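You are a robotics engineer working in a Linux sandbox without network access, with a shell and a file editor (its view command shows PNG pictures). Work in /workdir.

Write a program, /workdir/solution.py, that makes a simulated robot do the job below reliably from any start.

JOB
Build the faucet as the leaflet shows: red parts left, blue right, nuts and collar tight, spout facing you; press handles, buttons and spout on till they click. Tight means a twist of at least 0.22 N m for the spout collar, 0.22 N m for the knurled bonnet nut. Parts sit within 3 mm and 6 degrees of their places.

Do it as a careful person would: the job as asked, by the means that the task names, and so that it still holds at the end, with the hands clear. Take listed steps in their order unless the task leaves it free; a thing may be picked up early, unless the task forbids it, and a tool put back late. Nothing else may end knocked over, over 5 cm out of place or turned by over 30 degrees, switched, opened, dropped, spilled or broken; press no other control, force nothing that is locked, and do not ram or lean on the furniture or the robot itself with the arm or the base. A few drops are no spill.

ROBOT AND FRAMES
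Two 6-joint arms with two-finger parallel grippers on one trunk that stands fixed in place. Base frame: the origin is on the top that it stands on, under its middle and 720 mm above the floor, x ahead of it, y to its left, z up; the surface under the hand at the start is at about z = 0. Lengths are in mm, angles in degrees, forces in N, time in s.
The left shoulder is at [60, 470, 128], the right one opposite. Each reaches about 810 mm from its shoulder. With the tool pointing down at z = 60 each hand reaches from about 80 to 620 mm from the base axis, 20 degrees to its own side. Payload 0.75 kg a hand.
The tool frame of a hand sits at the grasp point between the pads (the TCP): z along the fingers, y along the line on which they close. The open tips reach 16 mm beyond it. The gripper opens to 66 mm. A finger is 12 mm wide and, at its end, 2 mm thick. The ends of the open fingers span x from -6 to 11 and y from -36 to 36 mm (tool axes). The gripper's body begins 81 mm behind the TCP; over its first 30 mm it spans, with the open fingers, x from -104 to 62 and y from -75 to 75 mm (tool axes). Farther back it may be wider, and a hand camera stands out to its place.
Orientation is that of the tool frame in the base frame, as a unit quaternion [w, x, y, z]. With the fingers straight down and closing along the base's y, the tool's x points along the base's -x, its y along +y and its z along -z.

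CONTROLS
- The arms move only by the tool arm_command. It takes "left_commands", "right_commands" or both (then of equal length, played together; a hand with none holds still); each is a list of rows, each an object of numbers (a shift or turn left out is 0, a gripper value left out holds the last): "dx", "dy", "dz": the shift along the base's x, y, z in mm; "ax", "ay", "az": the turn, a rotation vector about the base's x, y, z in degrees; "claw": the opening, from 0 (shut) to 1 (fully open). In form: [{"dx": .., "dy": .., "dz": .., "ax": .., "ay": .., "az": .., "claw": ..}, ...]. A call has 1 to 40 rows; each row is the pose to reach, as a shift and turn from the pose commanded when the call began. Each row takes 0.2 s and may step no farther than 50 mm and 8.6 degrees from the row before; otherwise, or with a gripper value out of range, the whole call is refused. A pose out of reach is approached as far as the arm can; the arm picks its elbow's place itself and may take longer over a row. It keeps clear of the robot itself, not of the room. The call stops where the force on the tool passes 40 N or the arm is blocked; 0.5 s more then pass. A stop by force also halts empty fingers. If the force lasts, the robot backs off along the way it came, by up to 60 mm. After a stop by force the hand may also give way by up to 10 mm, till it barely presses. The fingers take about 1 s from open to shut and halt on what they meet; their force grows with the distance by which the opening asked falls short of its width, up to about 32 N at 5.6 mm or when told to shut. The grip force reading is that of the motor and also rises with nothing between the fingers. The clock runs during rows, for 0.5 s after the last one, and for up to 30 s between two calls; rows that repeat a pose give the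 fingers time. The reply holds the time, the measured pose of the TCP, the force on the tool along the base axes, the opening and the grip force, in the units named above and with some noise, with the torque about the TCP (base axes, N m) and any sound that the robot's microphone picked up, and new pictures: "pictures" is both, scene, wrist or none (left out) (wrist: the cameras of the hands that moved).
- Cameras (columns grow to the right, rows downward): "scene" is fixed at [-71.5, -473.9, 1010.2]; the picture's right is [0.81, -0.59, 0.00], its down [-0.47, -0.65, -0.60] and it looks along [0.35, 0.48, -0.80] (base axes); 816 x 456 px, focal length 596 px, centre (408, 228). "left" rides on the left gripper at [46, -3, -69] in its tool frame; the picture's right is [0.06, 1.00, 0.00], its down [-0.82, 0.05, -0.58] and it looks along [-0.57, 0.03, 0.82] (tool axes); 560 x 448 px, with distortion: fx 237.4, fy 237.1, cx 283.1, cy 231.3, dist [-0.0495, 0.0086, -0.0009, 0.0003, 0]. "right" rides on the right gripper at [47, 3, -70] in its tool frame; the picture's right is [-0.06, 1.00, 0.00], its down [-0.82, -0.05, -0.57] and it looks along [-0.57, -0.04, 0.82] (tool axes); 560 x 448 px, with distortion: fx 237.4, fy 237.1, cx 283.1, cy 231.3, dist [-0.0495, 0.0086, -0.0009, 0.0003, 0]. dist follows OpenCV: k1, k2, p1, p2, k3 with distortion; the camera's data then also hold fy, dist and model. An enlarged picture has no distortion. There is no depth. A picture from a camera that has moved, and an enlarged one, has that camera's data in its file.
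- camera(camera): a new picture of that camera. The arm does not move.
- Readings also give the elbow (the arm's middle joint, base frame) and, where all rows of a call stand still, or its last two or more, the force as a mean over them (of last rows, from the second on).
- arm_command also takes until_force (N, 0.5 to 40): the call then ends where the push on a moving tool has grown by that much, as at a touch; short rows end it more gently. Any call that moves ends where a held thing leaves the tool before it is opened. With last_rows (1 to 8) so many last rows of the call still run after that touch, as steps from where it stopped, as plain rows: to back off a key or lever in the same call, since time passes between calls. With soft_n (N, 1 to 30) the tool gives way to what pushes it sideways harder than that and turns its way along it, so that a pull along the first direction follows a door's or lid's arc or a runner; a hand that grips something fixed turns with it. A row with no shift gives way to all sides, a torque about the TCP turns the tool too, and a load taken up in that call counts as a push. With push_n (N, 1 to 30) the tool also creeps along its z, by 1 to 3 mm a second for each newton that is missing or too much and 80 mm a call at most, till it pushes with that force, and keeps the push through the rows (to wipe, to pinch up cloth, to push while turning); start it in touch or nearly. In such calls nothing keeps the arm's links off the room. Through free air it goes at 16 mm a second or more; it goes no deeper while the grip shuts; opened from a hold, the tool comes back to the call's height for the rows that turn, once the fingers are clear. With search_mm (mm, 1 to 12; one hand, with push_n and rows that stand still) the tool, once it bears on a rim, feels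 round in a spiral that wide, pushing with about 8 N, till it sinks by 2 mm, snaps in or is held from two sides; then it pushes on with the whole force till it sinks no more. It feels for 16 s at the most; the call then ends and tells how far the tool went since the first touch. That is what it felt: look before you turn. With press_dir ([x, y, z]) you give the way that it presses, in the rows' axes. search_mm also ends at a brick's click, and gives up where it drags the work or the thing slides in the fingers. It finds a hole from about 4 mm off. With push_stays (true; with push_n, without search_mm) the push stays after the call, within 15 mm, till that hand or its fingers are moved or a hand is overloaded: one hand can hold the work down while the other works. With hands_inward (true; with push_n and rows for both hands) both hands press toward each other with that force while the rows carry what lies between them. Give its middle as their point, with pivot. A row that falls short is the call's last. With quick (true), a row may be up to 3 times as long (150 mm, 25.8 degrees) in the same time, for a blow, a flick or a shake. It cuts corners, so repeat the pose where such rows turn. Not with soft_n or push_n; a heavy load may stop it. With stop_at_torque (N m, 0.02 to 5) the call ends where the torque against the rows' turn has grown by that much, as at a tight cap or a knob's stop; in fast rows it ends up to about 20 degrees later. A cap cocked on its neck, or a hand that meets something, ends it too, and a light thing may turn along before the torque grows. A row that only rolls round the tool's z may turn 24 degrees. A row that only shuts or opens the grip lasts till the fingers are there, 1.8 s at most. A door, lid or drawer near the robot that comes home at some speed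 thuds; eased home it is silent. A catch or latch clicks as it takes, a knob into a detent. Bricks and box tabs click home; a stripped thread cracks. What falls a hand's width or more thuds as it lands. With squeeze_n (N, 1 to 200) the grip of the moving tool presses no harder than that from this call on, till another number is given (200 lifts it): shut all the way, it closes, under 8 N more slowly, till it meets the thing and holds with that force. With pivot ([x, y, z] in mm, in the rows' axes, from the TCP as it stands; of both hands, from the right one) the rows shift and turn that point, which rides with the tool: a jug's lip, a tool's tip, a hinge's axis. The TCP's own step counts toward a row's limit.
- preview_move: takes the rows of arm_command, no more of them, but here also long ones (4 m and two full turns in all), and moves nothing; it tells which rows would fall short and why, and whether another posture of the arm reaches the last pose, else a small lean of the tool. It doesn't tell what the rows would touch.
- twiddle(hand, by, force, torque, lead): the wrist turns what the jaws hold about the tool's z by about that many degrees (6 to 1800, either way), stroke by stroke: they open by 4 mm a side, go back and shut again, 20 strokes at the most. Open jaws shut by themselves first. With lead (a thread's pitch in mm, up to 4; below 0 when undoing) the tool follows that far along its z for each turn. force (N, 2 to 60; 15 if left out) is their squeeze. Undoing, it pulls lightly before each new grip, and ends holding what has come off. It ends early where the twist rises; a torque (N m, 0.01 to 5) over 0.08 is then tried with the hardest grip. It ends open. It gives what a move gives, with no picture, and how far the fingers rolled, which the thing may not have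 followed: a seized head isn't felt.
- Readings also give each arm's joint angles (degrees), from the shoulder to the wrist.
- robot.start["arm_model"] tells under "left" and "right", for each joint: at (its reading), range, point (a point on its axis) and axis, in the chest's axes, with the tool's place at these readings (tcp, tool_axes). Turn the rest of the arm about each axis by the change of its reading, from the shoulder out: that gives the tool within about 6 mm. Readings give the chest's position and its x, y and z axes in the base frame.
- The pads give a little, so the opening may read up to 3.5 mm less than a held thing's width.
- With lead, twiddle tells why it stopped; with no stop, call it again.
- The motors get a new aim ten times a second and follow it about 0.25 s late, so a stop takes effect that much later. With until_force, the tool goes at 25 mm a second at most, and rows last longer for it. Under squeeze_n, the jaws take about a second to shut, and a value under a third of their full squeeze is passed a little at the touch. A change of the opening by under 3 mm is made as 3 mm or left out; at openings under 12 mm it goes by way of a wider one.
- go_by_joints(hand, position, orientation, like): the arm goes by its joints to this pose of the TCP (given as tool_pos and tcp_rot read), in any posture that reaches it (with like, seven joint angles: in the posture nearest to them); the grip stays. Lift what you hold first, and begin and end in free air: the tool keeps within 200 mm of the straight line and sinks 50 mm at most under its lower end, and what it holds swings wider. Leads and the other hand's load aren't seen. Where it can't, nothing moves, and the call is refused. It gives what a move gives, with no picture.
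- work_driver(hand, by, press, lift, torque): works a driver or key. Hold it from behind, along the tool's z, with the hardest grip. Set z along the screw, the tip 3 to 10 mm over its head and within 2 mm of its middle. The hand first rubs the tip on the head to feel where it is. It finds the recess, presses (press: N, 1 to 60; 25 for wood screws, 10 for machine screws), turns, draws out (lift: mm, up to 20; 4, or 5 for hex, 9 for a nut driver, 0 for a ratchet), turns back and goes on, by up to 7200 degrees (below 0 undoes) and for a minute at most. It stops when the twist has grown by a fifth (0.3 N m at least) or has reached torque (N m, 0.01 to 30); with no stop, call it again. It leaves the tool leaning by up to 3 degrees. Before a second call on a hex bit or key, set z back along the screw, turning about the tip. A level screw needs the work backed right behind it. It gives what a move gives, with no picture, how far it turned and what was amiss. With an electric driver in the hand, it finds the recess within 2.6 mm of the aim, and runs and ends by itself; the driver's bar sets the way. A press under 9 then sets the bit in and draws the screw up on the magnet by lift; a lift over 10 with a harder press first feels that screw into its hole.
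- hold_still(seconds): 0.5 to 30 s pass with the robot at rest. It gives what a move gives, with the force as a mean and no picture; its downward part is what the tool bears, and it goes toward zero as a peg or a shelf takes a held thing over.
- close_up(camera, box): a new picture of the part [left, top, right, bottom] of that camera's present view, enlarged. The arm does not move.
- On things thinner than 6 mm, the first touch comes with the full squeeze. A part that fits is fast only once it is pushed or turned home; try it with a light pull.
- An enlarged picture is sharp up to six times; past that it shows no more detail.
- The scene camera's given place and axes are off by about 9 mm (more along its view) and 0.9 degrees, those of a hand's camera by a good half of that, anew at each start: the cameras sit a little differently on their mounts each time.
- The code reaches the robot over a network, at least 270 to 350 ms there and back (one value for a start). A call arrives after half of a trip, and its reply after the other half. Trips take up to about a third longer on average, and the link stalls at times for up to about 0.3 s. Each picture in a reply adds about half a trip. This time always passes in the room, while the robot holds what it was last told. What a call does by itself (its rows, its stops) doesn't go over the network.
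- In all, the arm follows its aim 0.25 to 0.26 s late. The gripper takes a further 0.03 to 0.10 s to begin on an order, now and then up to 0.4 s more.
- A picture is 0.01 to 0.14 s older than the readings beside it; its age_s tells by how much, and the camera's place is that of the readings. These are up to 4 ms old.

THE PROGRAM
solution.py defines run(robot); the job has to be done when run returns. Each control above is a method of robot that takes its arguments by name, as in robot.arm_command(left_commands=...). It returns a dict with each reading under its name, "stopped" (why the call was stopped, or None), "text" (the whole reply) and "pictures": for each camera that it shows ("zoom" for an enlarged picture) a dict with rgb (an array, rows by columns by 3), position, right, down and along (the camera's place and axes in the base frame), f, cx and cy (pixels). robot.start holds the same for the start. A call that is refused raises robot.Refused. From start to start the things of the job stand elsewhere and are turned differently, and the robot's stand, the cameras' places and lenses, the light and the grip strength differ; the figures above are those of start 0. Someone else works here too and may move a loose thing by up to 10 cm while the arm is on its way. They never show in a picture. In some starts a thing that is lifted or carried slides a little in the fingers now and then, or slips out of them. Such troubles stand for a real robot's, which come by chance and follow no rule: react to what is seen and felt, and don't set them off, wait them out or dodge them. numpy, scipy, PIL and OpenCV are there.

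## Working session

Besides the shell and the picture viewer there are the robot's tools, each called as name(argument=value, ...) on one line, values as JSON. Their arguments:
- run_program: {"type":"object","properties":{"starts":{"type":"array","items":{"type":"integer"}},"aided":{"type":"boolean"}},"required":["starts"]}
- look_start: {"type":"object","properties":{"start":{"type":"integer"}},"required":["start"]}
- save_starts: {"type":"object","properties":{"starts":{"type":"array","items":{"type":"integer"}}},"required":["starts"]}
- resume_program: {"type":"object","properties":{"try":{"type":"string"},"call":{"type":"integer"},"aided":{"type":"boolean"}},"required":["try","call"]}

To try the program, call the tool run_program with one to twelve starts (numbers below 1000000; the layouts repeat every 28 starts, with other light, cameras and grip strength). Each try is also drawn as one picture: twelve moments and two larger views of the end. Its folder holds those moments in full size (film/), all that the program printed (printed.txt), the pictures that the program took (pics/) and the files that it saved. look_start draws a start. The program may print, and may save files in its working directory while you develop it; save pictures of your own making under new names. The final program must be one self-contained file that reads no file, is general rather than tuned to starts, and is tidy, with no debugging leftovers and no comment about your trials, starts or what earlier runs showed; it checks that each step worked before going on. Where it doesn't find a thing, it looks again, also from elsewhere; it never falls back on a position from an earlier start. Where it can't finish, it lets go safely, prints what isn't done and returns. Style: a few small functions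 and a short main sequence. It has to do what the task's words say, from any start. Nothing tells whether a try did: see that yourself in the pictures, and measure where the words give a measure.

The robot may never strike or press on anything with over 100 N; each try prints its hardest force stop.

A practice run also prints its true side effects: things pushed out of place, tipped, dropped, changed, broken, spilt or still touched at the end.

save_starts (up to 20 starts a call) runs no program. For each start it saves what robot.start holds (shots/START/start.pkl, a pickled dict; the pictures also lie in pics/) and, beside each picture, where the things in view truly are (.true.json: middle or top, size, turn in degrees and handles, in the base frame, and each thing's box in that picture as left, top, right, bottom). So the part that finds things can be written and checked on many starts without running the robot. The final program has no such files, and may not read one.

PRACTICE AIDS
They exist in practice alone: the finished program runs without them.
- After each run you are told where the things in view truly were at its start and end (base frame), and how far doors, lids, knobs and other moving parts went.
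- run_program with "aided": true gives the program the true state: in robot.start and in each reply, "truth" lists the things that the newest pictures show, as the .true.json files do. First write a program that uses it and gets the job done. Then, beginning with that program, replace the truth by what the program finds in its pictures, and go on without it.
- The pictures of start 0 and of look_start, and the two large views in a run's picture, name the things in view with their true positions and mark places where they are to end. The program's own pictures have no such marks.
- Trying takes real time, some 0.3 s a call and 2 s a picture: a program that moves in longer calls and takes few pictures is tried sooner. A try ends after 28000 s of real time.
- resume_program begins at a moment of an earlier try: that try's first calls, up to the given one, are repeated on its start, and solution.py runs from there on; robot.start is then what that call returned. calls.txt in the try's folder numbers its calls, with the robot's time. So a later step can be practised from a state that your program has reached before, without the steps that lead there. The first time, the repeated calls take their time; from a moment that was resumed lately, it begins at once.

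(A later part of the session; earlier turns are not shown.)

```bash
cd /workdir; for s in 12 20; do echo == $s; grep -E "SCORE|PRINT|STOP|SNAP|real|PLAN|Error|IDENT" runs/032_start$s/dbg.txt | cut -c1-230; done
```

```text
== 12
[28 96s]   IDENT v 12 pale [ 364.46 -411.24] -> ('block', 0, array([ 365., -409.,    4.])) lock0:0.68/62 1.3s
[57 223s]   IDENT v 26 pale [ 361.55 -411.23] -> ('block', 0, array([ 363., -411.,    4.])) lock0:0.66/59 1.2s
[58 223s]   IDENT v 27 red [ 202.26 -467.53] -> ('red cartridge', 90, array([ 185., -473.,    9.])) idge0:0.25/13 tton0:0.32/6 idge90:0.70/99 tton90:0.53/31 tton180:0.30/9 10.7s
[59 223s]   IDENT v 28 blue [ 294.61 -597.26] -> ('blue cartridge', 0, array([ 296., -597.,    2.])) idge0:0.63/87 tton0:0.43/12 idge90:0.32/19 tton90:0.42/18 tton180:0.43/20 10.5s
[60 223s]   IDENT v 29 grey [ 620.38 -237.99] -> None late0:0.23/9 3.4s
[61 223s]   IDENT v 30 grey [ 107.59 -308.67] -> ('handle', 0, array([ 110., -309.,   -2.])) llar0:0.22/8 dome0:0.24/8 ndle0:0.56/57 llar90:0.28/11 dome90:0.26/8 dome180:0.19/9 ndle67:0.28/13 ndle180:0.36/17 14.3s
[64 253s]   IDENT v 32 grey [498.06 144.41] -> None late0:0.16/5 2.2s
[65 253s]   IDENT v 33 grey [116.43 230.25] -> ('dome', 0, array([114., 227.,  -2.])) llar0:0.28/12 dome0:0.38/20 ndle0:0.13/3 llar90:0.28/11 dome90:0.29/11 dome180:0.20/9 ndle67:0.23/8 ndle180:0.24/8 16.1s
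[66 253s]   IDENT v 34 grey [488.69 286.74] -> ('dome', 0, array([493., 285.,   2.])) llar0:0.24/9 dome0:0.51/36 ndle0:0.16/4 llar90:0.23/8 dome90:0.28/9 dome180:0.27/15 ndle67:0.30/14 ndle180:0.21/6 12.9s
[67 253s]   IDENT v 35 grey [402.77 192.52] -> ('collar', 0, array([404., 191.,   4.])) llar0:0.72/85 dome0:0.29/12 ndle0:0.24/10 llar90:0.34/18 dome90:0.36/16 dome180:0.25/14 ndle67:0.27/12 ndle180:0.29/11 9.6s
[68 253s]   IDENT v 36 brass [238.38 371.48] -> ('nut', 0, array([241., 369.,  -0.])) nut0:0.71/69 nut90:0.25/9 nut180:0.38/29 3.0s
[69 253s]   IDENT v 37 brass [295.99 275.9 ] -> ('nut', 0, array([299., 274.,   3.])) nut0:0.64/55 nut90:0.26/4 nut180:0.35/24 3.4s
[73 293s]   IDENT v 39 red [ 296.72 -182.14] -> ('red button', 90, array([ 299., -169.,   12.])) idge0:0.22/10 tton0:0.32/7 idge90:0.24/13 tton90:0.38/11 tton180:0.28/8 8.6s
[74 293s]   IDENT v 40 blue [ 357.78 -529.77] -> ('blue button', 0, array([ 357., -530.,    0.])) idge0:0.22/11 tton0:0.90/49 idge90:0.17/5 tton90:0.38/15 tton180:0.55/32 8.0s
[75 293s]   IDENT v 41 grey [ 452.82 -634.54] -> ('handle', 0, array([ 451., -634.,   -3.])) llar0:0.26/11 dome0:0.19/5 ndle0:0.49/42 llar90:0.26/10 dome90:0.24/10 dome180:0.18/7 ndle67:0.24/10 ndle180:0.35/15 12.6s
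[80 322s]   IDENT v 44 grey [223.92 105.15] -> ('deck plate', 0, array([222., 105.,  -1.])) late0:0.89/141 1.2s
[80 322s] SCORE leaflet 3,z0,a1; block 3,z0,a0; spout 5,z0,a0; red cartridge 36,z14; blue cartridge 2,z0; handle 2,z0,a0; dome 3,z0; dome 3,z0; collar 5,z0; nut 3,z0; nut 4,z0; red button 308,z61; blue button 3,z0; handle 2,z0,a-1
[80 322s] SNAP surveyed
[80 322s] PLAN deck plate [222.09 105.3    1.13] left False cost 16.1 lean 0 [140. -60.   0.] tilts 0>0 10.9s
[102 370s] PLAN deck plate [140.18 -60.03   0.  ] right True cost 7.8 lean 0 [ 280.15 -140.6    50.  ] tilts 0>0 0.1s
[138 430s] SNAP 0
[138 430s] PLAN collar [405.99 189.34   0.3 ] left False cost 8.4 lean 0 [180.  80.   0.] tilts 1>0 4.6s
[141 444s]   IDENT v 54 grey [405.99 189.34] -> ('collar', 0, array([401., 193.,   2.])) llar0:0.60/59 dome0:0.44/27 ndle0:0.15/4 llar90:0.19/5 dome90:0.25/7 dome180:0.18/7 ndle67:0.25/11 ndle180:0.40/19 8.4s
[162 486s] PLAN collar [180.29  79.64   0.  ] right True cost 1.6 lean 0 [ 280.15 -140.6    62.  ] tilts 0>0 0.3s
[166 499s]   IDENT v 59 grey [180.29  79.64] -> ('collar', 0, array([180.,  79.,  -1.])) llar0:0.57/53 dome0:0.24/8 ndle0:0.14/3 llar90:0.24/9 dome90:0.32/12 dome180:0.18/8 ndle67:0.26/10 ndle180:0.37/18 8.1s
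[185 544s]   STOP arm_command stopped in row 3 (right hand): it sank and bears again, or is held from two sides; the commanded pose is now the measured one
[242 703s]   STOP arm_command stopped in row 9 (right hand): the torque grew by the amount asked; the commanded pose is now the measured one
[249 714s] SNAP 1
[249 714s] PLAN red cartridge [ 184.7  -473.21   10.  ] right False cost 6.1 lean 55 [220. 200.   0.] tilts 90>0 4.4s
[251 724s]   IDENT v 67 red [ 184.7  -473.21] -> ('red cartridge', 90, array([ 184., -473.,   10.])) idge90:0.59/76 tton0:0.43/11 tton90:0.42/18 tton180:0.26/7 5.6s
[279 782s] PLAN red cartridge [220.14 202.92   0.  ] left True cost 3.5 lean 12 [280.03 -40.6   52.  ] tilts 0>0 0.4s
[283 796s]   IDENT v 72 red [220.14 202.92] -> ('red cartridge', 0, array([221., 204.,   1.])) idge0:0.71/108 tton0:0.66/26 idge90:0.28/14 tton90:0.34/13 tton180:0.42/19 5.3s
[320 856s] SNAP 2
[320 856s] PLAN blue cartridge [ 296.11 -597.84    0.13] right True cost 0.3 lean 0 [ 280.27 -240.6    52.  ] tilts 1>0 0.4s
[323 866s]   IDENT v 79 blue [ 296.11 -597.84] -> ('blue cartridge', 0, array([ 296., -597.,    2.])) idge0:0.64/87 tton0:0.60/21 idge90:0.28/14 tton90:0.36/15 tton180:0.39/16 5.3s
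[351 913s] SNAP 3
[351 913s] PLAN nut [240.76 368.81   0.12] left True cost 5.5 lean 12 [280.03 -40.6   62.5 ] tilts 0>0 0.4s
[354 922s]   IDENT v 85 brass [240.76 368.81] -> ('nut', 0, array([238., 372.,   1.])) nut0:0.70/72 nut90:0.20/6 nut180:0.27/14 2.5s
[392 988s] PRINT Trying again: the nut is not where it was seen.
[442 1132s]   STOP arm_command stopped in row 9 (right hand): the torque grew by the amount asked; the commanded pose is now the measured one
[456 1154s] SNAP 4
[456 1154s] PLAN nut [299.12 273.61   0.37] left False cost 9.5 lean 0 [140.   0.   0.] tilts 1>0 4.9s
[459 1165s]   IDENT v 95 brass [299.12 273.61] -> ('nut', 0, array([295., 278.,   3.])) nut0:0.58/46 nut90:0.23/7 nut180:0.32/20 3.7s
[480 1202s] PLAN nut [139.85  -0.22   0.  ] right True cost 2.3 lean 0 [ 280.27 -240.6    62.5 ] tilts 0>0 0.5s
[483 1215s]   IDENT v 100 brass [139.85  -0.22] -> ('nut', 0, array([139.,  -1.,   0.])) nut0:0.76/83 nut90:0.24/8 nut180:0.30/18 6.5s
[560 1407s]   STOP arm_command stopped in row 10 (right hand): the torque grew by the amount asked; the commanded pose is now the measured one
[573 1427s] SNAP 5
[573 1427s] PLAN dome [494.09 285.18   0.2 ] left True cost 5.0 lean 12 [280.03 -40.6   62.  ] tilts 0>0 0.4s
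[576 1435s]   IDENT v 108 grey [494.09 285.18] -> ('dome', 0, array([490., 287.,   2.])) llar0:0.24/9 dome0:0.54/44 ndle0:0.17/5 llar90:0.23/7 dome90:0.30/15 dome180:0.26/15 ndle67:0.21/7 ndle180:0.18/4 8.9s
[609 1494s] SNAP 6
[609 1494s] PLAN dome [115.29 227.78   0.41] left False cost 9.4 lean 0 [140.   0.   0.] tilts 1>0 3.1s
[611 1503s]   IDENT v 114 grey [115.29 227.78] -> ('dome', 0, array([114., 229.,   0.])) llar0:0.25/10 dome0:0.59/48 ndle0:0.12/3 llar90:0.21/6 dome90:0.27/7 dome180:0.21/10 ndle67:0.22/7 ndle180:0.20/5 8.2s
[632 1546s] PLAN dome [139.53  -1.1    0.  ] right True cost 2.1 lean 0 [ 280.27 -240.6    62.  ] tilts 0>0 0.5s
[635 1558s]   IDENT v 119 grey [139.53  -1.1 ] -> ('dome', 0, array([139.,  -2.,   0.])) llar0:0.22/8 dome0:0.66/62 ndle0:0.16/5 llar90:0.23/8 dome90:0.21/7 dome180:0.19/8 ndle67:0.19/6 ndle180:0.17/4 10.4s
[672 1622s] SNAP 7
[672 1622s] PLAN handle [ 110.87 -309.53    0.02] right True cost 0.7 lean 0 [280.03 -40.6   96.  ] tilts 0>0 0.1s
[674 1628s]   IDENT v 125 grey [ 110.87 -309.53] -> ('handle', 0, array([ 109., -310.,   -1.])) llar0:0.19/6 dome0:0.15/3 ndle0:0.53/50 llar90:0.20/6 dome90:0.20/7 dome180:0.14/5 ndle67:0.24/10 ndle180:0.34/14 9.1s
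[706 1684s] SNAP 8
[706 1684s] PLAN handle [ 448.88 -633.26    0.03] right True cost 0.5 lean 0 [ 280.27 -240.6    96.  ] tilts 0>0 0.2s
[709 1696s]   IDENT v 132 grey [ 448.88 -633.26] -> ('handle', 0, array([ 448., -633.,    2.])) llar0:0.21/7 dome0:0.18/4 ndle0:0.44/34 llar90:0.30/7 dome90:0.24/8 dome180:0.14/4 ndle67:0.19/6 ndle180:0.42/22 12.0s
[737 1749s] SNAP 9
[737 1749s] PLAN red button [ 286.65 -212.52   60.59] right False cost 37.9 lean 114 [ 120.   -209.25   10.5 ] tilts 90>90 34.4s
[740 1786s]   IDENT v 138 red [ 287.69 -221.71] -> None idge0:0.10/2 tton90:0.21/4 idge90:0.19/7 tton180:0.10/1 7.0s
[740 1786s] PRINT Trying again: the red button is not where it was seen.
[743 1799s]   IDENT v 142 red [ 382.  -500.2] -> ('red button', 0, array([ 386., -505.,   -4.])) idge0:0.21/9 tton0:0.88/53 idge90:0.25/12 tton90:0.41/17 tton180:0.69/48 7.5s
[743 1799s] PLAN red button [ 384.18 -501.78    0.1 ] right True cost 2.5 lean 0 [280.03 -40.6  123.  ] tilts 1>0 0.6s
[745 1812s]   IDENT v 143 red [ 384.18 -501.78] -> ('red button', 180, array([ 385., -503.,   20.])) idge0:0.17/6 tton0:0.90/47 idge90:0.15/4 tton90:0.32/10 tton180:0.82/69 9.7s
[745 1812s] PRINT Trying again: the red button is not what it seemed.
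[745 1812s] PLAN red button [ 385.38 -503.21   19.67] right False cost 7.2 lean 135 [ 226.54 -506.54   10.5 ] tilts 180>90 3.9s
[748 1833s]   IDENT v 144 red [ 385.43 -503.23] -> ('red button', 180, array([ 386., -503.,   20.])) idge0:0.24/10 tton180:0.69/48 idge90:0.21/7 tton90:0.24/6 6.2s
[774 1882s] PLAN red button [ 226.02 -506.74   10.5 ] right False cost 12.3 lean 90 [ 126.54 -286.54   10.5 ] tilts 90>90 41.6s
[776 1911s]   IDENT v 150 red [ 219.52 -500.15] -> ('red button', 90, array([ 223., -509.,   11.])) idge0:0.13/3 tton90:0.68/37 idge90:0.19/5 tton180:0.17/3 9.0s
[797 1951s] PLAN red button [ 127.14 -286.6    10.5 ] right False cost 5.0 lean 45 [220. 220.   0.] tilts 90>0 9.2s
[800 1969s]   IDENT v 155 red [ 120.58 -280.08] -> ('red button', 90, array([ 133., -283.,   11.])) idge0:0.14/4 tton90:0.62/30 idge90:0.16/3 tton180:0.25/6 10.8s
[829 2024s] PLAN red button [220.84 220.92   0.  ] left True cost 4.2 lean 12 [280.03 -40.6  123.  ] tilts 0>0 0.3s
[833 2036s]   IDENT v 161 red [220.84 220.92] -> ('red button', 0, array([222., 223.,   1.])) idge0:0.20/7 tton0:0.93/51 idge90:0.16/4 tton90:0.29/8 tton180:0.54/30 6.9s
[858 2078s] SNAP 10
[858 2078s] PLAN blue button [ 357.42 -530.13    0.  ] right True cost 0.8 lean 0 [ 280.27 -240.6   123.  ] tilts 0>0 0.3s
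[861 2089s]   IDENT v 167 blue [ 357.42 -530.13] -> ('blue button', 0, array([ 356., -530.,    2.])) idge0:0.19/7 tton0:0.95/52 idge90:0.14/3 tton90:0.30/7 tton180:0.51/27 6.8s
[886 2130s] SNAP 11
[888 2134s] PLAN spout [ 446.31 -393.26   11.4 ] right True cost 1.3 lean 0 [ 280.15 -140.6    61.  ] tilts 2>0 0.1s
[917 2189s] PRINT Trying again: the spout does not sit right.
[920 2193s] PLAN spout [ 278.6  -141.2    59.13] right True cost 1.2 lean 0 [ 280.15 -140.6    61.  ] tilts 0>0 0.0s
[953 2309s]   STOP arm_command stopped in row 3 (right hand): it sank and bears again, or is held from two sides; the commanded pose is now the measured one
[957 2320s]   STOP arm_command stopped in row 8 (right hand): it sank and bears again, or is held from two sides; the commanded pose is now the measured one
[963 2330s] PRINT Trying again: the spout does not sit right.
[966 2337s] PRINT Trying again: the spout is not where it was seen.
[977 2372s]   IDENT v 197 pale [ 359.42 -406.2 ] -> ('block', 0, array([ 361., -408.,    4.])) lock0:0.71/67 1.0s
[980 2378s] PRINT Trying again: the spout is not where it was seen.
[985 2397s]   IDENT v 204 pale [ 360.13 -411.37] -> ('block', 0, array([ 362., -411.,    4.])) lock0:0.69/63 0.9s
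[988 2401s] PRINT Trying again: the spout is not where it was seen.
[993 2419s]   IDENT v 211 pale [ 360.19 -410.76] -> ('block', 0, array([ 361., -410.,    4.])) lock0:0.66/59 1.0s
[996 2424s] PRINT Trying again: the spout is not where it was seen.
[1001 2445s]   IDENT v 218 pale [ 359.92 -410.57] -> ('block', 0, array([ 361., -411.,    4.])) lock0:0.73/72 1.2s
[1004 2450s] real 1771.8567316532135
== 20
[28 96s]   IDENT v 12 pale [ 301.41 -118.73] -> ('block', 0, array([ 302., -122.,   13.])) lock0:0.67/59 1.4s
[57 220s]   IDENT v 26 red [ 299.52 -230.62] -> ('red cartridge', 0, array([ 300., -229.,    3.])) idge0:0.63/85 tton0:0.61/22 idge90:0.25/14 tton90:0.39/17 tton180:0.54/31 9.4s
[58 220s]   IDENT v 27 blue [ 454.09 -158.42] -> ('blue button', 90, array([ 462., -164.,   11.])) idge0:0.37/29 tton0:0.44/13 idge90:0.30/17 tton90:0.44/21 tton180:0.41/18 10.0s
[59 220s]   IDENT v 28 grey [ 296.93 -399.1 ] -> ('handle', 0, array([ 298., -398.,   -1.])) llar0:0.19/6 dome0:0.23/7 ndle0:0.57/60 llar90:0.22/7 dome90:0.26/8 dome180:0.17/7 ndle67:0.23/9 ndle180:0.31/13 18.0s
[60 220s]   IDENT v 29 grey [ 178.58 -276.72] -> ('handle', 0, array([ 182., -276.,   -0.])) llar0:0.24/10 dome0:0.24/7 ndle0:0.49/44 llar90:0.20/6 dome90:0.25/8 dome180:0.18/8 ndle67:0.27/12 ndle180:0.42/23 11.2s
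[61 220s]   IDENT v 30 brass [ 366.74 -162.91] -> None nut0:0.15/3 nut90:0.36/17 nut180:0.14/4 6.8s
[62 220s]   IDENT v 31 brass [360.46 -78.59] -> ('nut', 90, array([393., -70.,  17.])) nut0:0.15/3 nut90:0.53/37 nut180:0.15/4 4.0s
[66 265s]   IDENT v 33 grey [232.79 318.77] -> ('deck plate', 0, array([233., 319.,  -1.])) late0:0.84/125 3.4s
[67 265s]   IDENT v 34 grey [371.09 160.81] -> ('dome', 0, array([372., 159.,   1.])) llar0:0.20/6 dome0:0.58/47 ndle0:0.25/11 llar90:0.19/6 dome90:0.29/14 dome180:0.18/7 ndle67:0.24/8 ndle180:0.15/3 9.8s
[68 265s]   IDENT v 35 brass [217.35 471.41] -> ('nut', 0, array([214., 487.,  -1.])) nut0:0.76/84 nut90:0.28/11 nut180:0.36/25 3.5s
[71 281s]   IDENT v 37 grey [208.43 662.16] -> ('dome', 0, array([208., 660.,  -1.])) llar0:0.17/5 dome0:0.51/37 ndle0:0.15/4 llar90:0.19/5 dome90:0.31/8 dome180:0.25/13 ndle67:0.20/6 ndle180:0.17/4 12.7s
[72 281s]   IDENT v 38 grey [433.03 436.89] -> ('collar', 0, array([433., 437.,  -1.])) llar0:0.72/84 dome0:0.23/7 ndle0:0.20/7 llar90:0.34/18 dome90:0.39/18 dome180:0.22/10 ndle67:0.22/7 ndle180:0.16/3 11.6s
[75 303s]   IDENT v 40 pale [ 278.34 -146.49] -> ('block', 0, array([ 280., -144.,    3.])) lock0:0.66/56 1.1s
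[76 303s]   IDENT v 41 red [285.21 -65.  ] -> ('red button', 90, array([286., -80.,  14.])) idge0:0.21/10 tton0:0.43/14 idge90:0.32/20 tton90:0.69/49 tton180:0.41/17 9.9s
[77 303s]   IDENT v 42 blue [156.46 -88.32] -> ('blue button', 0, array([157., -87.,   2.])) idge0:0.23/11 tton0:0.68/33 idge90:0.24/13 tton90:0.48/23 tton180:0.49/24 6.0s
[82 325s]   IDENT v 45 blue [ 453.5  -164.92] -> ('blue cartridge', 0, array([ 454., -161.,    3.])) idge0:0.67/100 tton0:0.74/31 idge90:0.18/7 tton90:0.34/13 tton180:0.57/34 7.0s
[82 325s] SCORE leaflet 5,z-0,a0; red cartridge 3,z0; handle 2,z0,a2; handle 4,z0,a-0; nut 585,z19; deck plate 3,z1,a180; dome 2,z0; nut 1,z0; dome 3,z0; collar 3,z0; block 1,z1,a0; spout 4,z0,a0; red button 8,z15; blue button 3,z
[82 325s] SNAP surveyed
[82 325s] PLAN deck plate [233.25 319.31   0.75] left False cost 29.4 lean 0 [280. 340.   0.] tilts 0>0 12.5s
[106 383s] PLAN deck plate [280.04 339.84   0.  ] left True cost 19.1 lean 12 [232.65 112.27  50.  ] tilts 0>0 9.8s
[137 437s] SNAP 0
[137 437s] PLAN collar [432.87 437.08   0.03] left True cost 0.9 lean 0 [232.65 112.27  62.  ] tilts 0>0 0.3s
[139 444s]   IDENT v 55 grey [432.87 437.08] -> ('collar', 0, array([433., 437.,  -1.])) llar0:0.61/61 dome0:0.24/8 ndle0:0.25/11 llar90:0.15/3 dome90:0.13/3 dome180:0.15/5 ndle67:0.25/7 ndle180:0.34/15 8.6s
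[159 489s]   STOP arm_command stopped in row 3 (left hand): it sank and bears again, or is held from two sides; the commanded pose is now the measured one
[215 647s]   STOP arm_command stopped in row 11 (left hand): the torque grew by the amount asked; the commanded pose is now the measured one
[222 658s] SNAP 1
[222 658s] PLAN red cartridge [ 300.21 -228.48    0.12] right False cost 11.5 lean 12 [120. -20.   0.] tilts 1>0 3.2s
[226 674s]   IDENT v 63 red [ 300.21 -228.48] -> ('red cartridge', 0, array([ 300., -229.,    3.])) idge0:0.73/106 tton0:0.66/23 idge90:0.21/7 tton90:0.27/9 tton180:0.44/19 5.3s
[248 717s] PLAN red cartridge [119.99 -20.74   0.  ] left True cost 0.8 lean 0 [232.56 212.27  52.  ] tilts 0>0 0.5s
[251 729s]   IDENT v 68 red [119.99 -20.74] -> ('red cartridge', 0, array([120., -21.,   1.])) idge0:0.67/93 tton0:0.60/21 idge90:0.24/11 tton90:0.34/12 tton180:0.47/23 5.3s
[278 774s] SNAP 2
[278 774s] PLAN blue cartridge [ 454.08 -160.9     0.06] right True cost 1.4 lean 0 [232.74  12.27  52.  ] tilts 0>0 0.3s
[281 783s]   IDENT v 74 blue [ 454.08 -160.9 ] -> ('blue cartridge', 0, array([ 454., -161.,    2.])) idge0:0.68/97 tton0:0.71/29 idge90:0.25/12 tton90:0.35/13 tton180:0.49/25 5.2s
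[315 839s] SNAP 3
[315 839s] PLAN nut [214.31 486.64   0.23] left True cost 1.9 lean 0 [232.56 212.27  62.5 ] tilts 1>0 0.2s
[318 850s]   IDENT v 81 brass [214.31 486.64] -> ('nut', 0, array([212., 488.,   1.])) nut0:0.68/66 nut90:0.21/6 nut180:0.23/10 2.4s
[401 1051s]   STOP arm_command stopped in row 14 (left hand): the torque grew by the amount asked; the commanded pose is now the measured one
[415 1073s] SNAP 4
[415 1073s] PLAN nut [392.29 -71.23  19.  ] right False cost 24.7 lean 66 [ 440.  -290.5   19. ] tilts 90>90 30.3s
[418 1106s]   IDENT v 89 brass [392.29 -71.23] -> ('nut', 90, array([368., -70.,  33.])) nut90:0.36/17 nut180:0.09/1 2.4s
[418 1106s] PRINT Trying again: the nut is not what it seemed.
[418 1106s] PLAN nut [368.45 -69.85  33.21] right False cost 20.6 lean 102 [ 466.72 -393.28   19.  ] tilts 90>90 19.2s
[420 1131s]   IDENT v 90 brass [368.45 -69.85] -> ('nut', 90, array([360., -86.,  52.])) nut90:0.64/54 nut180:0.04/0 7.1s
[420 1131s] PRINT Trying again: the nut is not what it seemed.
[420 1131s] PLAN nut [360.43 -86.02  52.38] left False cost 5.3 lean 45 [320. 500.   0.] tilts 88>0 11.9s
[424 1156s]   IDENT v 91 brass [360.43 -86.02] -> ('nut', 90, array([332., -97.,  57.])) nut90:0.39/18 nut180:0.12/2 4.1s
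[424 1156s] PRINT Trying again: the nut is not what it seemed.
[424 1156s] PLAN nut [332.2  -97.29  57.38] right False cost 17.2 lean 114 [ 466.72 -393.28   19.  ] tilts 89>90 20.2s
[428 1194s]   IDENT v 92 brass [332.2  -97.29] -> ('nut', 90, array([ 335., -107.,   73.])) nut90:0.44/25 nut180:0.09/1 2.2s
[429 1194s] PRINT Trying again: the nut is not where it was seen.
[436 1216s]   IDENT v 98 brass [328.21 494.32] -> ('nut', 0, array([333., 513.,  -1.])) nut0:0.76/86 nut90:0.32/16 nut180:0.38/27 2.9s
[436 1216s] PLAN nut [332.62 512.24   0.2 ] left True cost 2.1 lean 0 [232.74  12.27  62.5 ] tilts 1>0 0.3s
[438 1224s]   IDENT v 99 brass [332.62 512.24] -> ('nut', 0, array([333., 512.,  -1.])) nut0:0.67/65 nut90:0.27/6 nut180:0.25/12 2.6s
[519 1420s]   STOP arm_command stopped in row 9 (left hand): the torque grew by the amount asked; the commanded pose is now the measured one
[533 1443s] SNAP 5
[533 1443s] PLAN dome [207.57 659.49   0.14] left True cost 1.7 lean 0 [232.56 212.27  62.  ] tilts 0>0 0.2s
[536 1454s]   IDENT v 107 grey [207.57 659.49] -> ('dome', 0, array([207., 660.,   0.])) llar0:0.20/7 dome0:0.58/47 ndle0:0.15/4 llar90:0.24/8 dome90:0.29/7 dome180:0.18/7 ndle67:0.23/8 ndle180:0.14/3 12.3s
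[578 1528s] SNAP 6
[578 1528s] PLAN dome [371.75 158.85   0.29] left True cost 2.0 lean 0 [232.74  12.27  62.  ] tilts 1>0 0.3s
[580 1533s]   IDENT v 114 grey [371.75 158.85] -> None llar0:0.06/0 dome0:0.08/1 ndle0:0.09/1 llar90:0.08/1 dome90:0.09/1 dome180:0.04/0 ndle67:0.12/2 ndle180:0.06/1 12.3s
[580 1533s] PRINT Trying again: the dome is not where it was seen.
[583 1550s]   IDENT v 118 grey [351.61  86.11] -> ('dome', 0, array([351.,  85.,  -0.])) llar0:0.27/11 dome0:0.67/63 ndle0:0.19/6 llar90:0.23/8 dome90:0.28/10 dome180:0.25/13 ndle67:0.23/8 ndle180:0.18/4 12.1s
[583 1550s] PLAN dome [350.82  85.36   0.04] left True cost 2.3 lean 0 [232.74  12.27  62.  ] tilts 0>0 0.5s
[585 1565s]   IDENT v 119 grey [350.82  85.36] -> ('dome', 0, array([350.,  85.,   1.])) llar0:0.25/10 dome0:0.62/55 ndle0:0.15/4 llar90:0.20/6 dome90:0.24/10 dome180:0.25/15 ndle67:0.19/5 ndle180:0.16/3 14.6s
[617 1620s] SNAP 7
[617 1620s] PLAN handle [ 181.68 -276.21    0.1 ] right False cost 9.8 lean 0 [380.   0.   0.] tilts 0>0 6.0s
[621 1640s]   IDENT v 125 grey [ 181.68 -276.21] -> ('handle', 0, array([ 180., -277.,    1.])) llar0:0.17/4 dome0:0.18/4 ndle0:0.53/51 llar90:0.30/13 dome90:0.25/6 dome180:0.18/8 ndle67:0.27/12 ndle180:0.34/15 13.0s
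[653 1704s] PLAN handle [381.07   0.43   0.  ] left True cost 2.0 lean 0 [232.56 212.27  96.  ] tilts 0>0 0.1s
[657 1718s]   IDENT v 131 grey [381.07   0.43] -> ('handle', 0, array([381.,   0.,   0.])) llar0:0.27/12 dome0:0.15/3 ndle0:0.47/40 llar90:0.24/9 dome90:0.16/4 dome180:0.18/7 ndle67:0.21/7 ndle180:0.41/21 11.8s
[684 1769s] SNAP 8
[684 1769s] PLAN handle [ 298.29 -397.66    0.04] right True cost 1.0 lean 0 [232.74  12.27  96.  ] tilts 0>0 0.1s
[687 1777s]   IDENT v 137 grey [ 298.29 -397.66] -> ('handle', 0, array([ 297., -398.,    1.])) llar0:0.24/10 dome0:0.20/6 ndle0:0.48/41 llar90:0.18/5 dome90:0.28/9 dome180:0.20/9 ndle67:0.24/6 ndle180:0.37/17 17.0s
[715 1833s] SNAP 9
[715 1833s] PLAN red button [286.43 -76.37  10.51] right False cost 28.1 lean 90 [ 233.46 -313.46   10.5 ] tilts 90>90 25.9s
[717 1864s]   IDENT v 143 red [285.69 -67.15] -> None idge0:0.08/1 tton90:0.24/5 idge90:0.16/4 tton180:0.13/2 9.7s
[717 1864s] PRINT Trying again: the red button is not where it was seen.
[720 1875s]   IDENT v 147 red [285.36 -66.98] -> ('red button', 90, array([287., -75.,  10.])) idge0:0.24/13 tton0:0.41/10 idge90:0.30/21 tton90:0.57/37 tton180:0.30/9 5.5s
[720 1875s] PLAN red button [286.51 -74.73  10.48] right False cost 29.6 lean 90 [ 233.46 -313.46   10.5 ] tilts 90>90 18.8s
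[722 1903s]   IDENT v 148 red [285.71 -65.51] -> None idge0:0.10/2 tton90:0.29/6 idge90:0.15/4 tton180:0.10/1 5.9s
[722 1903s] PRINT Trying again: the red button is not where it was seen.
[725 1917s]   IDENT v 152 red [285.37 -66.33] -> ('red button', 90, array([286., -75.,  10.])) idge0:0.29/18 tton0:0.39/9 idge90:0.32/20 tton90:0.56/36 tton180:0.30/9 5.3s
[725 1917s] PLAN red button [286.38 -74.95  10.47] right False cost 29.1 lean 90 [ 233.46 -313.46   10.5 ] tilts 90>90 22.8s
[727 1947s]   IDENT v 153 red [285.68 -65.73] -> None idge0:0.06/1 tton90:0.21/5 idge90:0.15/4 tton180:0.13/2 5.3s
[727 1947s] PRINT Trying again: the red button is not where it was seen.
[730 1962s]   IDENT v 157 red [285.55 -66.16] -> ('red button', 90, array([286., -74.,  13.])) idge0:0.26/15 tton0:0.39/9 idge90:0.30/18 tton90:0.54/34 tton180:0.31/10 5.5s
[730 1962s] PLAN red button [286.76 -73.98  10.48] right False cost 30.3 lean 102 [ 233.46 -313.46   10.5 ] tilts 90>90 21.7s
[733 1998s]   IDENT v 158 red [285.77 -64.79] -> ('red button', 90, array([286., -75.,  12.])) idge0:0.16/4 tton90:0.74/54 idge90:0.21/8 tton180:0.24/6 6.4s
[762 2056s] PLAN red button [ 233.69 -313.33   10.5 ] right False cost 5.8 lean 45 [ 220. -380.    0.] tilts 90>0 10.8s
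[766 2081s]   IDENT v 164 red [ 240.18 -319.93] -> ('red button', 90, array([ 232., -312.,   12.])) idge0:0.20/6 tton90:0.90/48 idge90:0.26/11 tton180:0.28/8 5.2s
[788 2123s] PLAN red button [ 219.5  -380.88    0.  ] right False cost 9.2 lean 0 [120. 100.   0.] tilts 0>0 6.2s
[790 2131s]   IDENT v 169 red [ 219.5  -380.88] -> ('red button', 0, array([ 220., -382.,    2.])) idge0:0.23/10 tton0:0.83/40 idge90:0.22/7 tton90:0.35/10 tton180:0.45/21 5.3s
[818 2184s] PLAN red button [119.58 102.22   0.  ] left True cost 1.2 lean 0 [232.56 212.27 123.  ] tilts 0>0 0.2s
[822 2197s]   IDENT v 174 red [119.58 102.22] -> ('red button', 0, array([120., 103.,   2.])) idge0:0.27/13 tton0:0.88/45 idge90:0.16/4 tton90:0.27/8 tton180:0.52/28 5.0s
[853 2246s] SNAP 10
[853 2246s] PLAN blue button [157.11 -85.49   0.06] right True cost 3.4 lean 0 [232.74  12.27 123.  ] tilts 1>0 0.7s
[856 2256s]   IDENT v 180 blue [157.11 -85.49] -> ('blue button', 0, array([156., -85.,   2.])) idge0:0.22/9 tton0:0.88/45 idge90:0.19/6 tton90:0.42/14 tton180:0.64/43 5.9s
[882 2298s] SNAP 11
[884 2303s] PLAN spout [ 363.99 -135.03   10.75] left True cost 8.7 lean 52 [232.65 112.27  61.  ] tilts 1>0 0.1s
[898 2332s]   STOP arm_command stopped in row 3 (left hand): the force on the tool passed its limit at 40 N (the readings are from after the stop); the commanded pose is now the measured one
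[898 2332s] PRINT Trying again: the left arm was stopped: stopped in row 3 (left hand): the force on the tool passed its limit at 40 N (the readings are from after the stop); the commanded pose is now the measured one.
[902 2340s]   STOP arm_command stopped in row 2 (left hand): the force on the tool passed its limit at 40 N (the readings are from after the stop); the commanded pose is now the measured one
[902 2340s] PRINT Trying again: the left arm was stopped: stopped in row 2 (left hand): the force on the tool passed its limit at 40 N (the readings are from after the stop); the commanded pose is now the measured one.
[937 2449s] PRINT Trying again: the spout does not go on.
[941 2459s]   STOP arm_command stopped in row 3 (left hand): the force on the tool passed its limit at 40 N (the readings are from after the stop); the commanded pose is now the measured one
[941 2459s] PRINT Trying again: the left arm was stopped: stopped in row 3 (left hand): the force on the tool passed its limit at 40 N (the readings are from after the stop); the commanded pose is now the measured one.
[945 2466s]   STOP arm_command stopped in row 2 (left hand): the force on the tool passed its limit at 40 N (the readings are from after the stop); the commanded pose is now the measured one
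[945 2466s] PRINT Trying again: the left arm was stopped: stopped in row 2 (left hand): the force on the tool passed its limit at 40 N (the readings are from after the stop); the commanded pose is now the measured one.
[949 2473s]   STOP arm_command stopped in row 2 (left hand): the force on the tool passed its limit at 40 N (the readings are from after the stop); the commanded pose is now the measured one
[949 2473s] PRINT Trying again: the left arm was stopped: stopped in row 2 (left hand): the force on the tool passed its limit at 40 N (the readings are from after the stop); the commanded pose is now the measured one.
[953 2480s]   STOP arm_command stopped in row 3 (left hand): the force on the tool passed its limit at 40 N (the readings are from after the stop); the commanded pose is now the measured one
[953 2480s] real 1871.2786202430725
```

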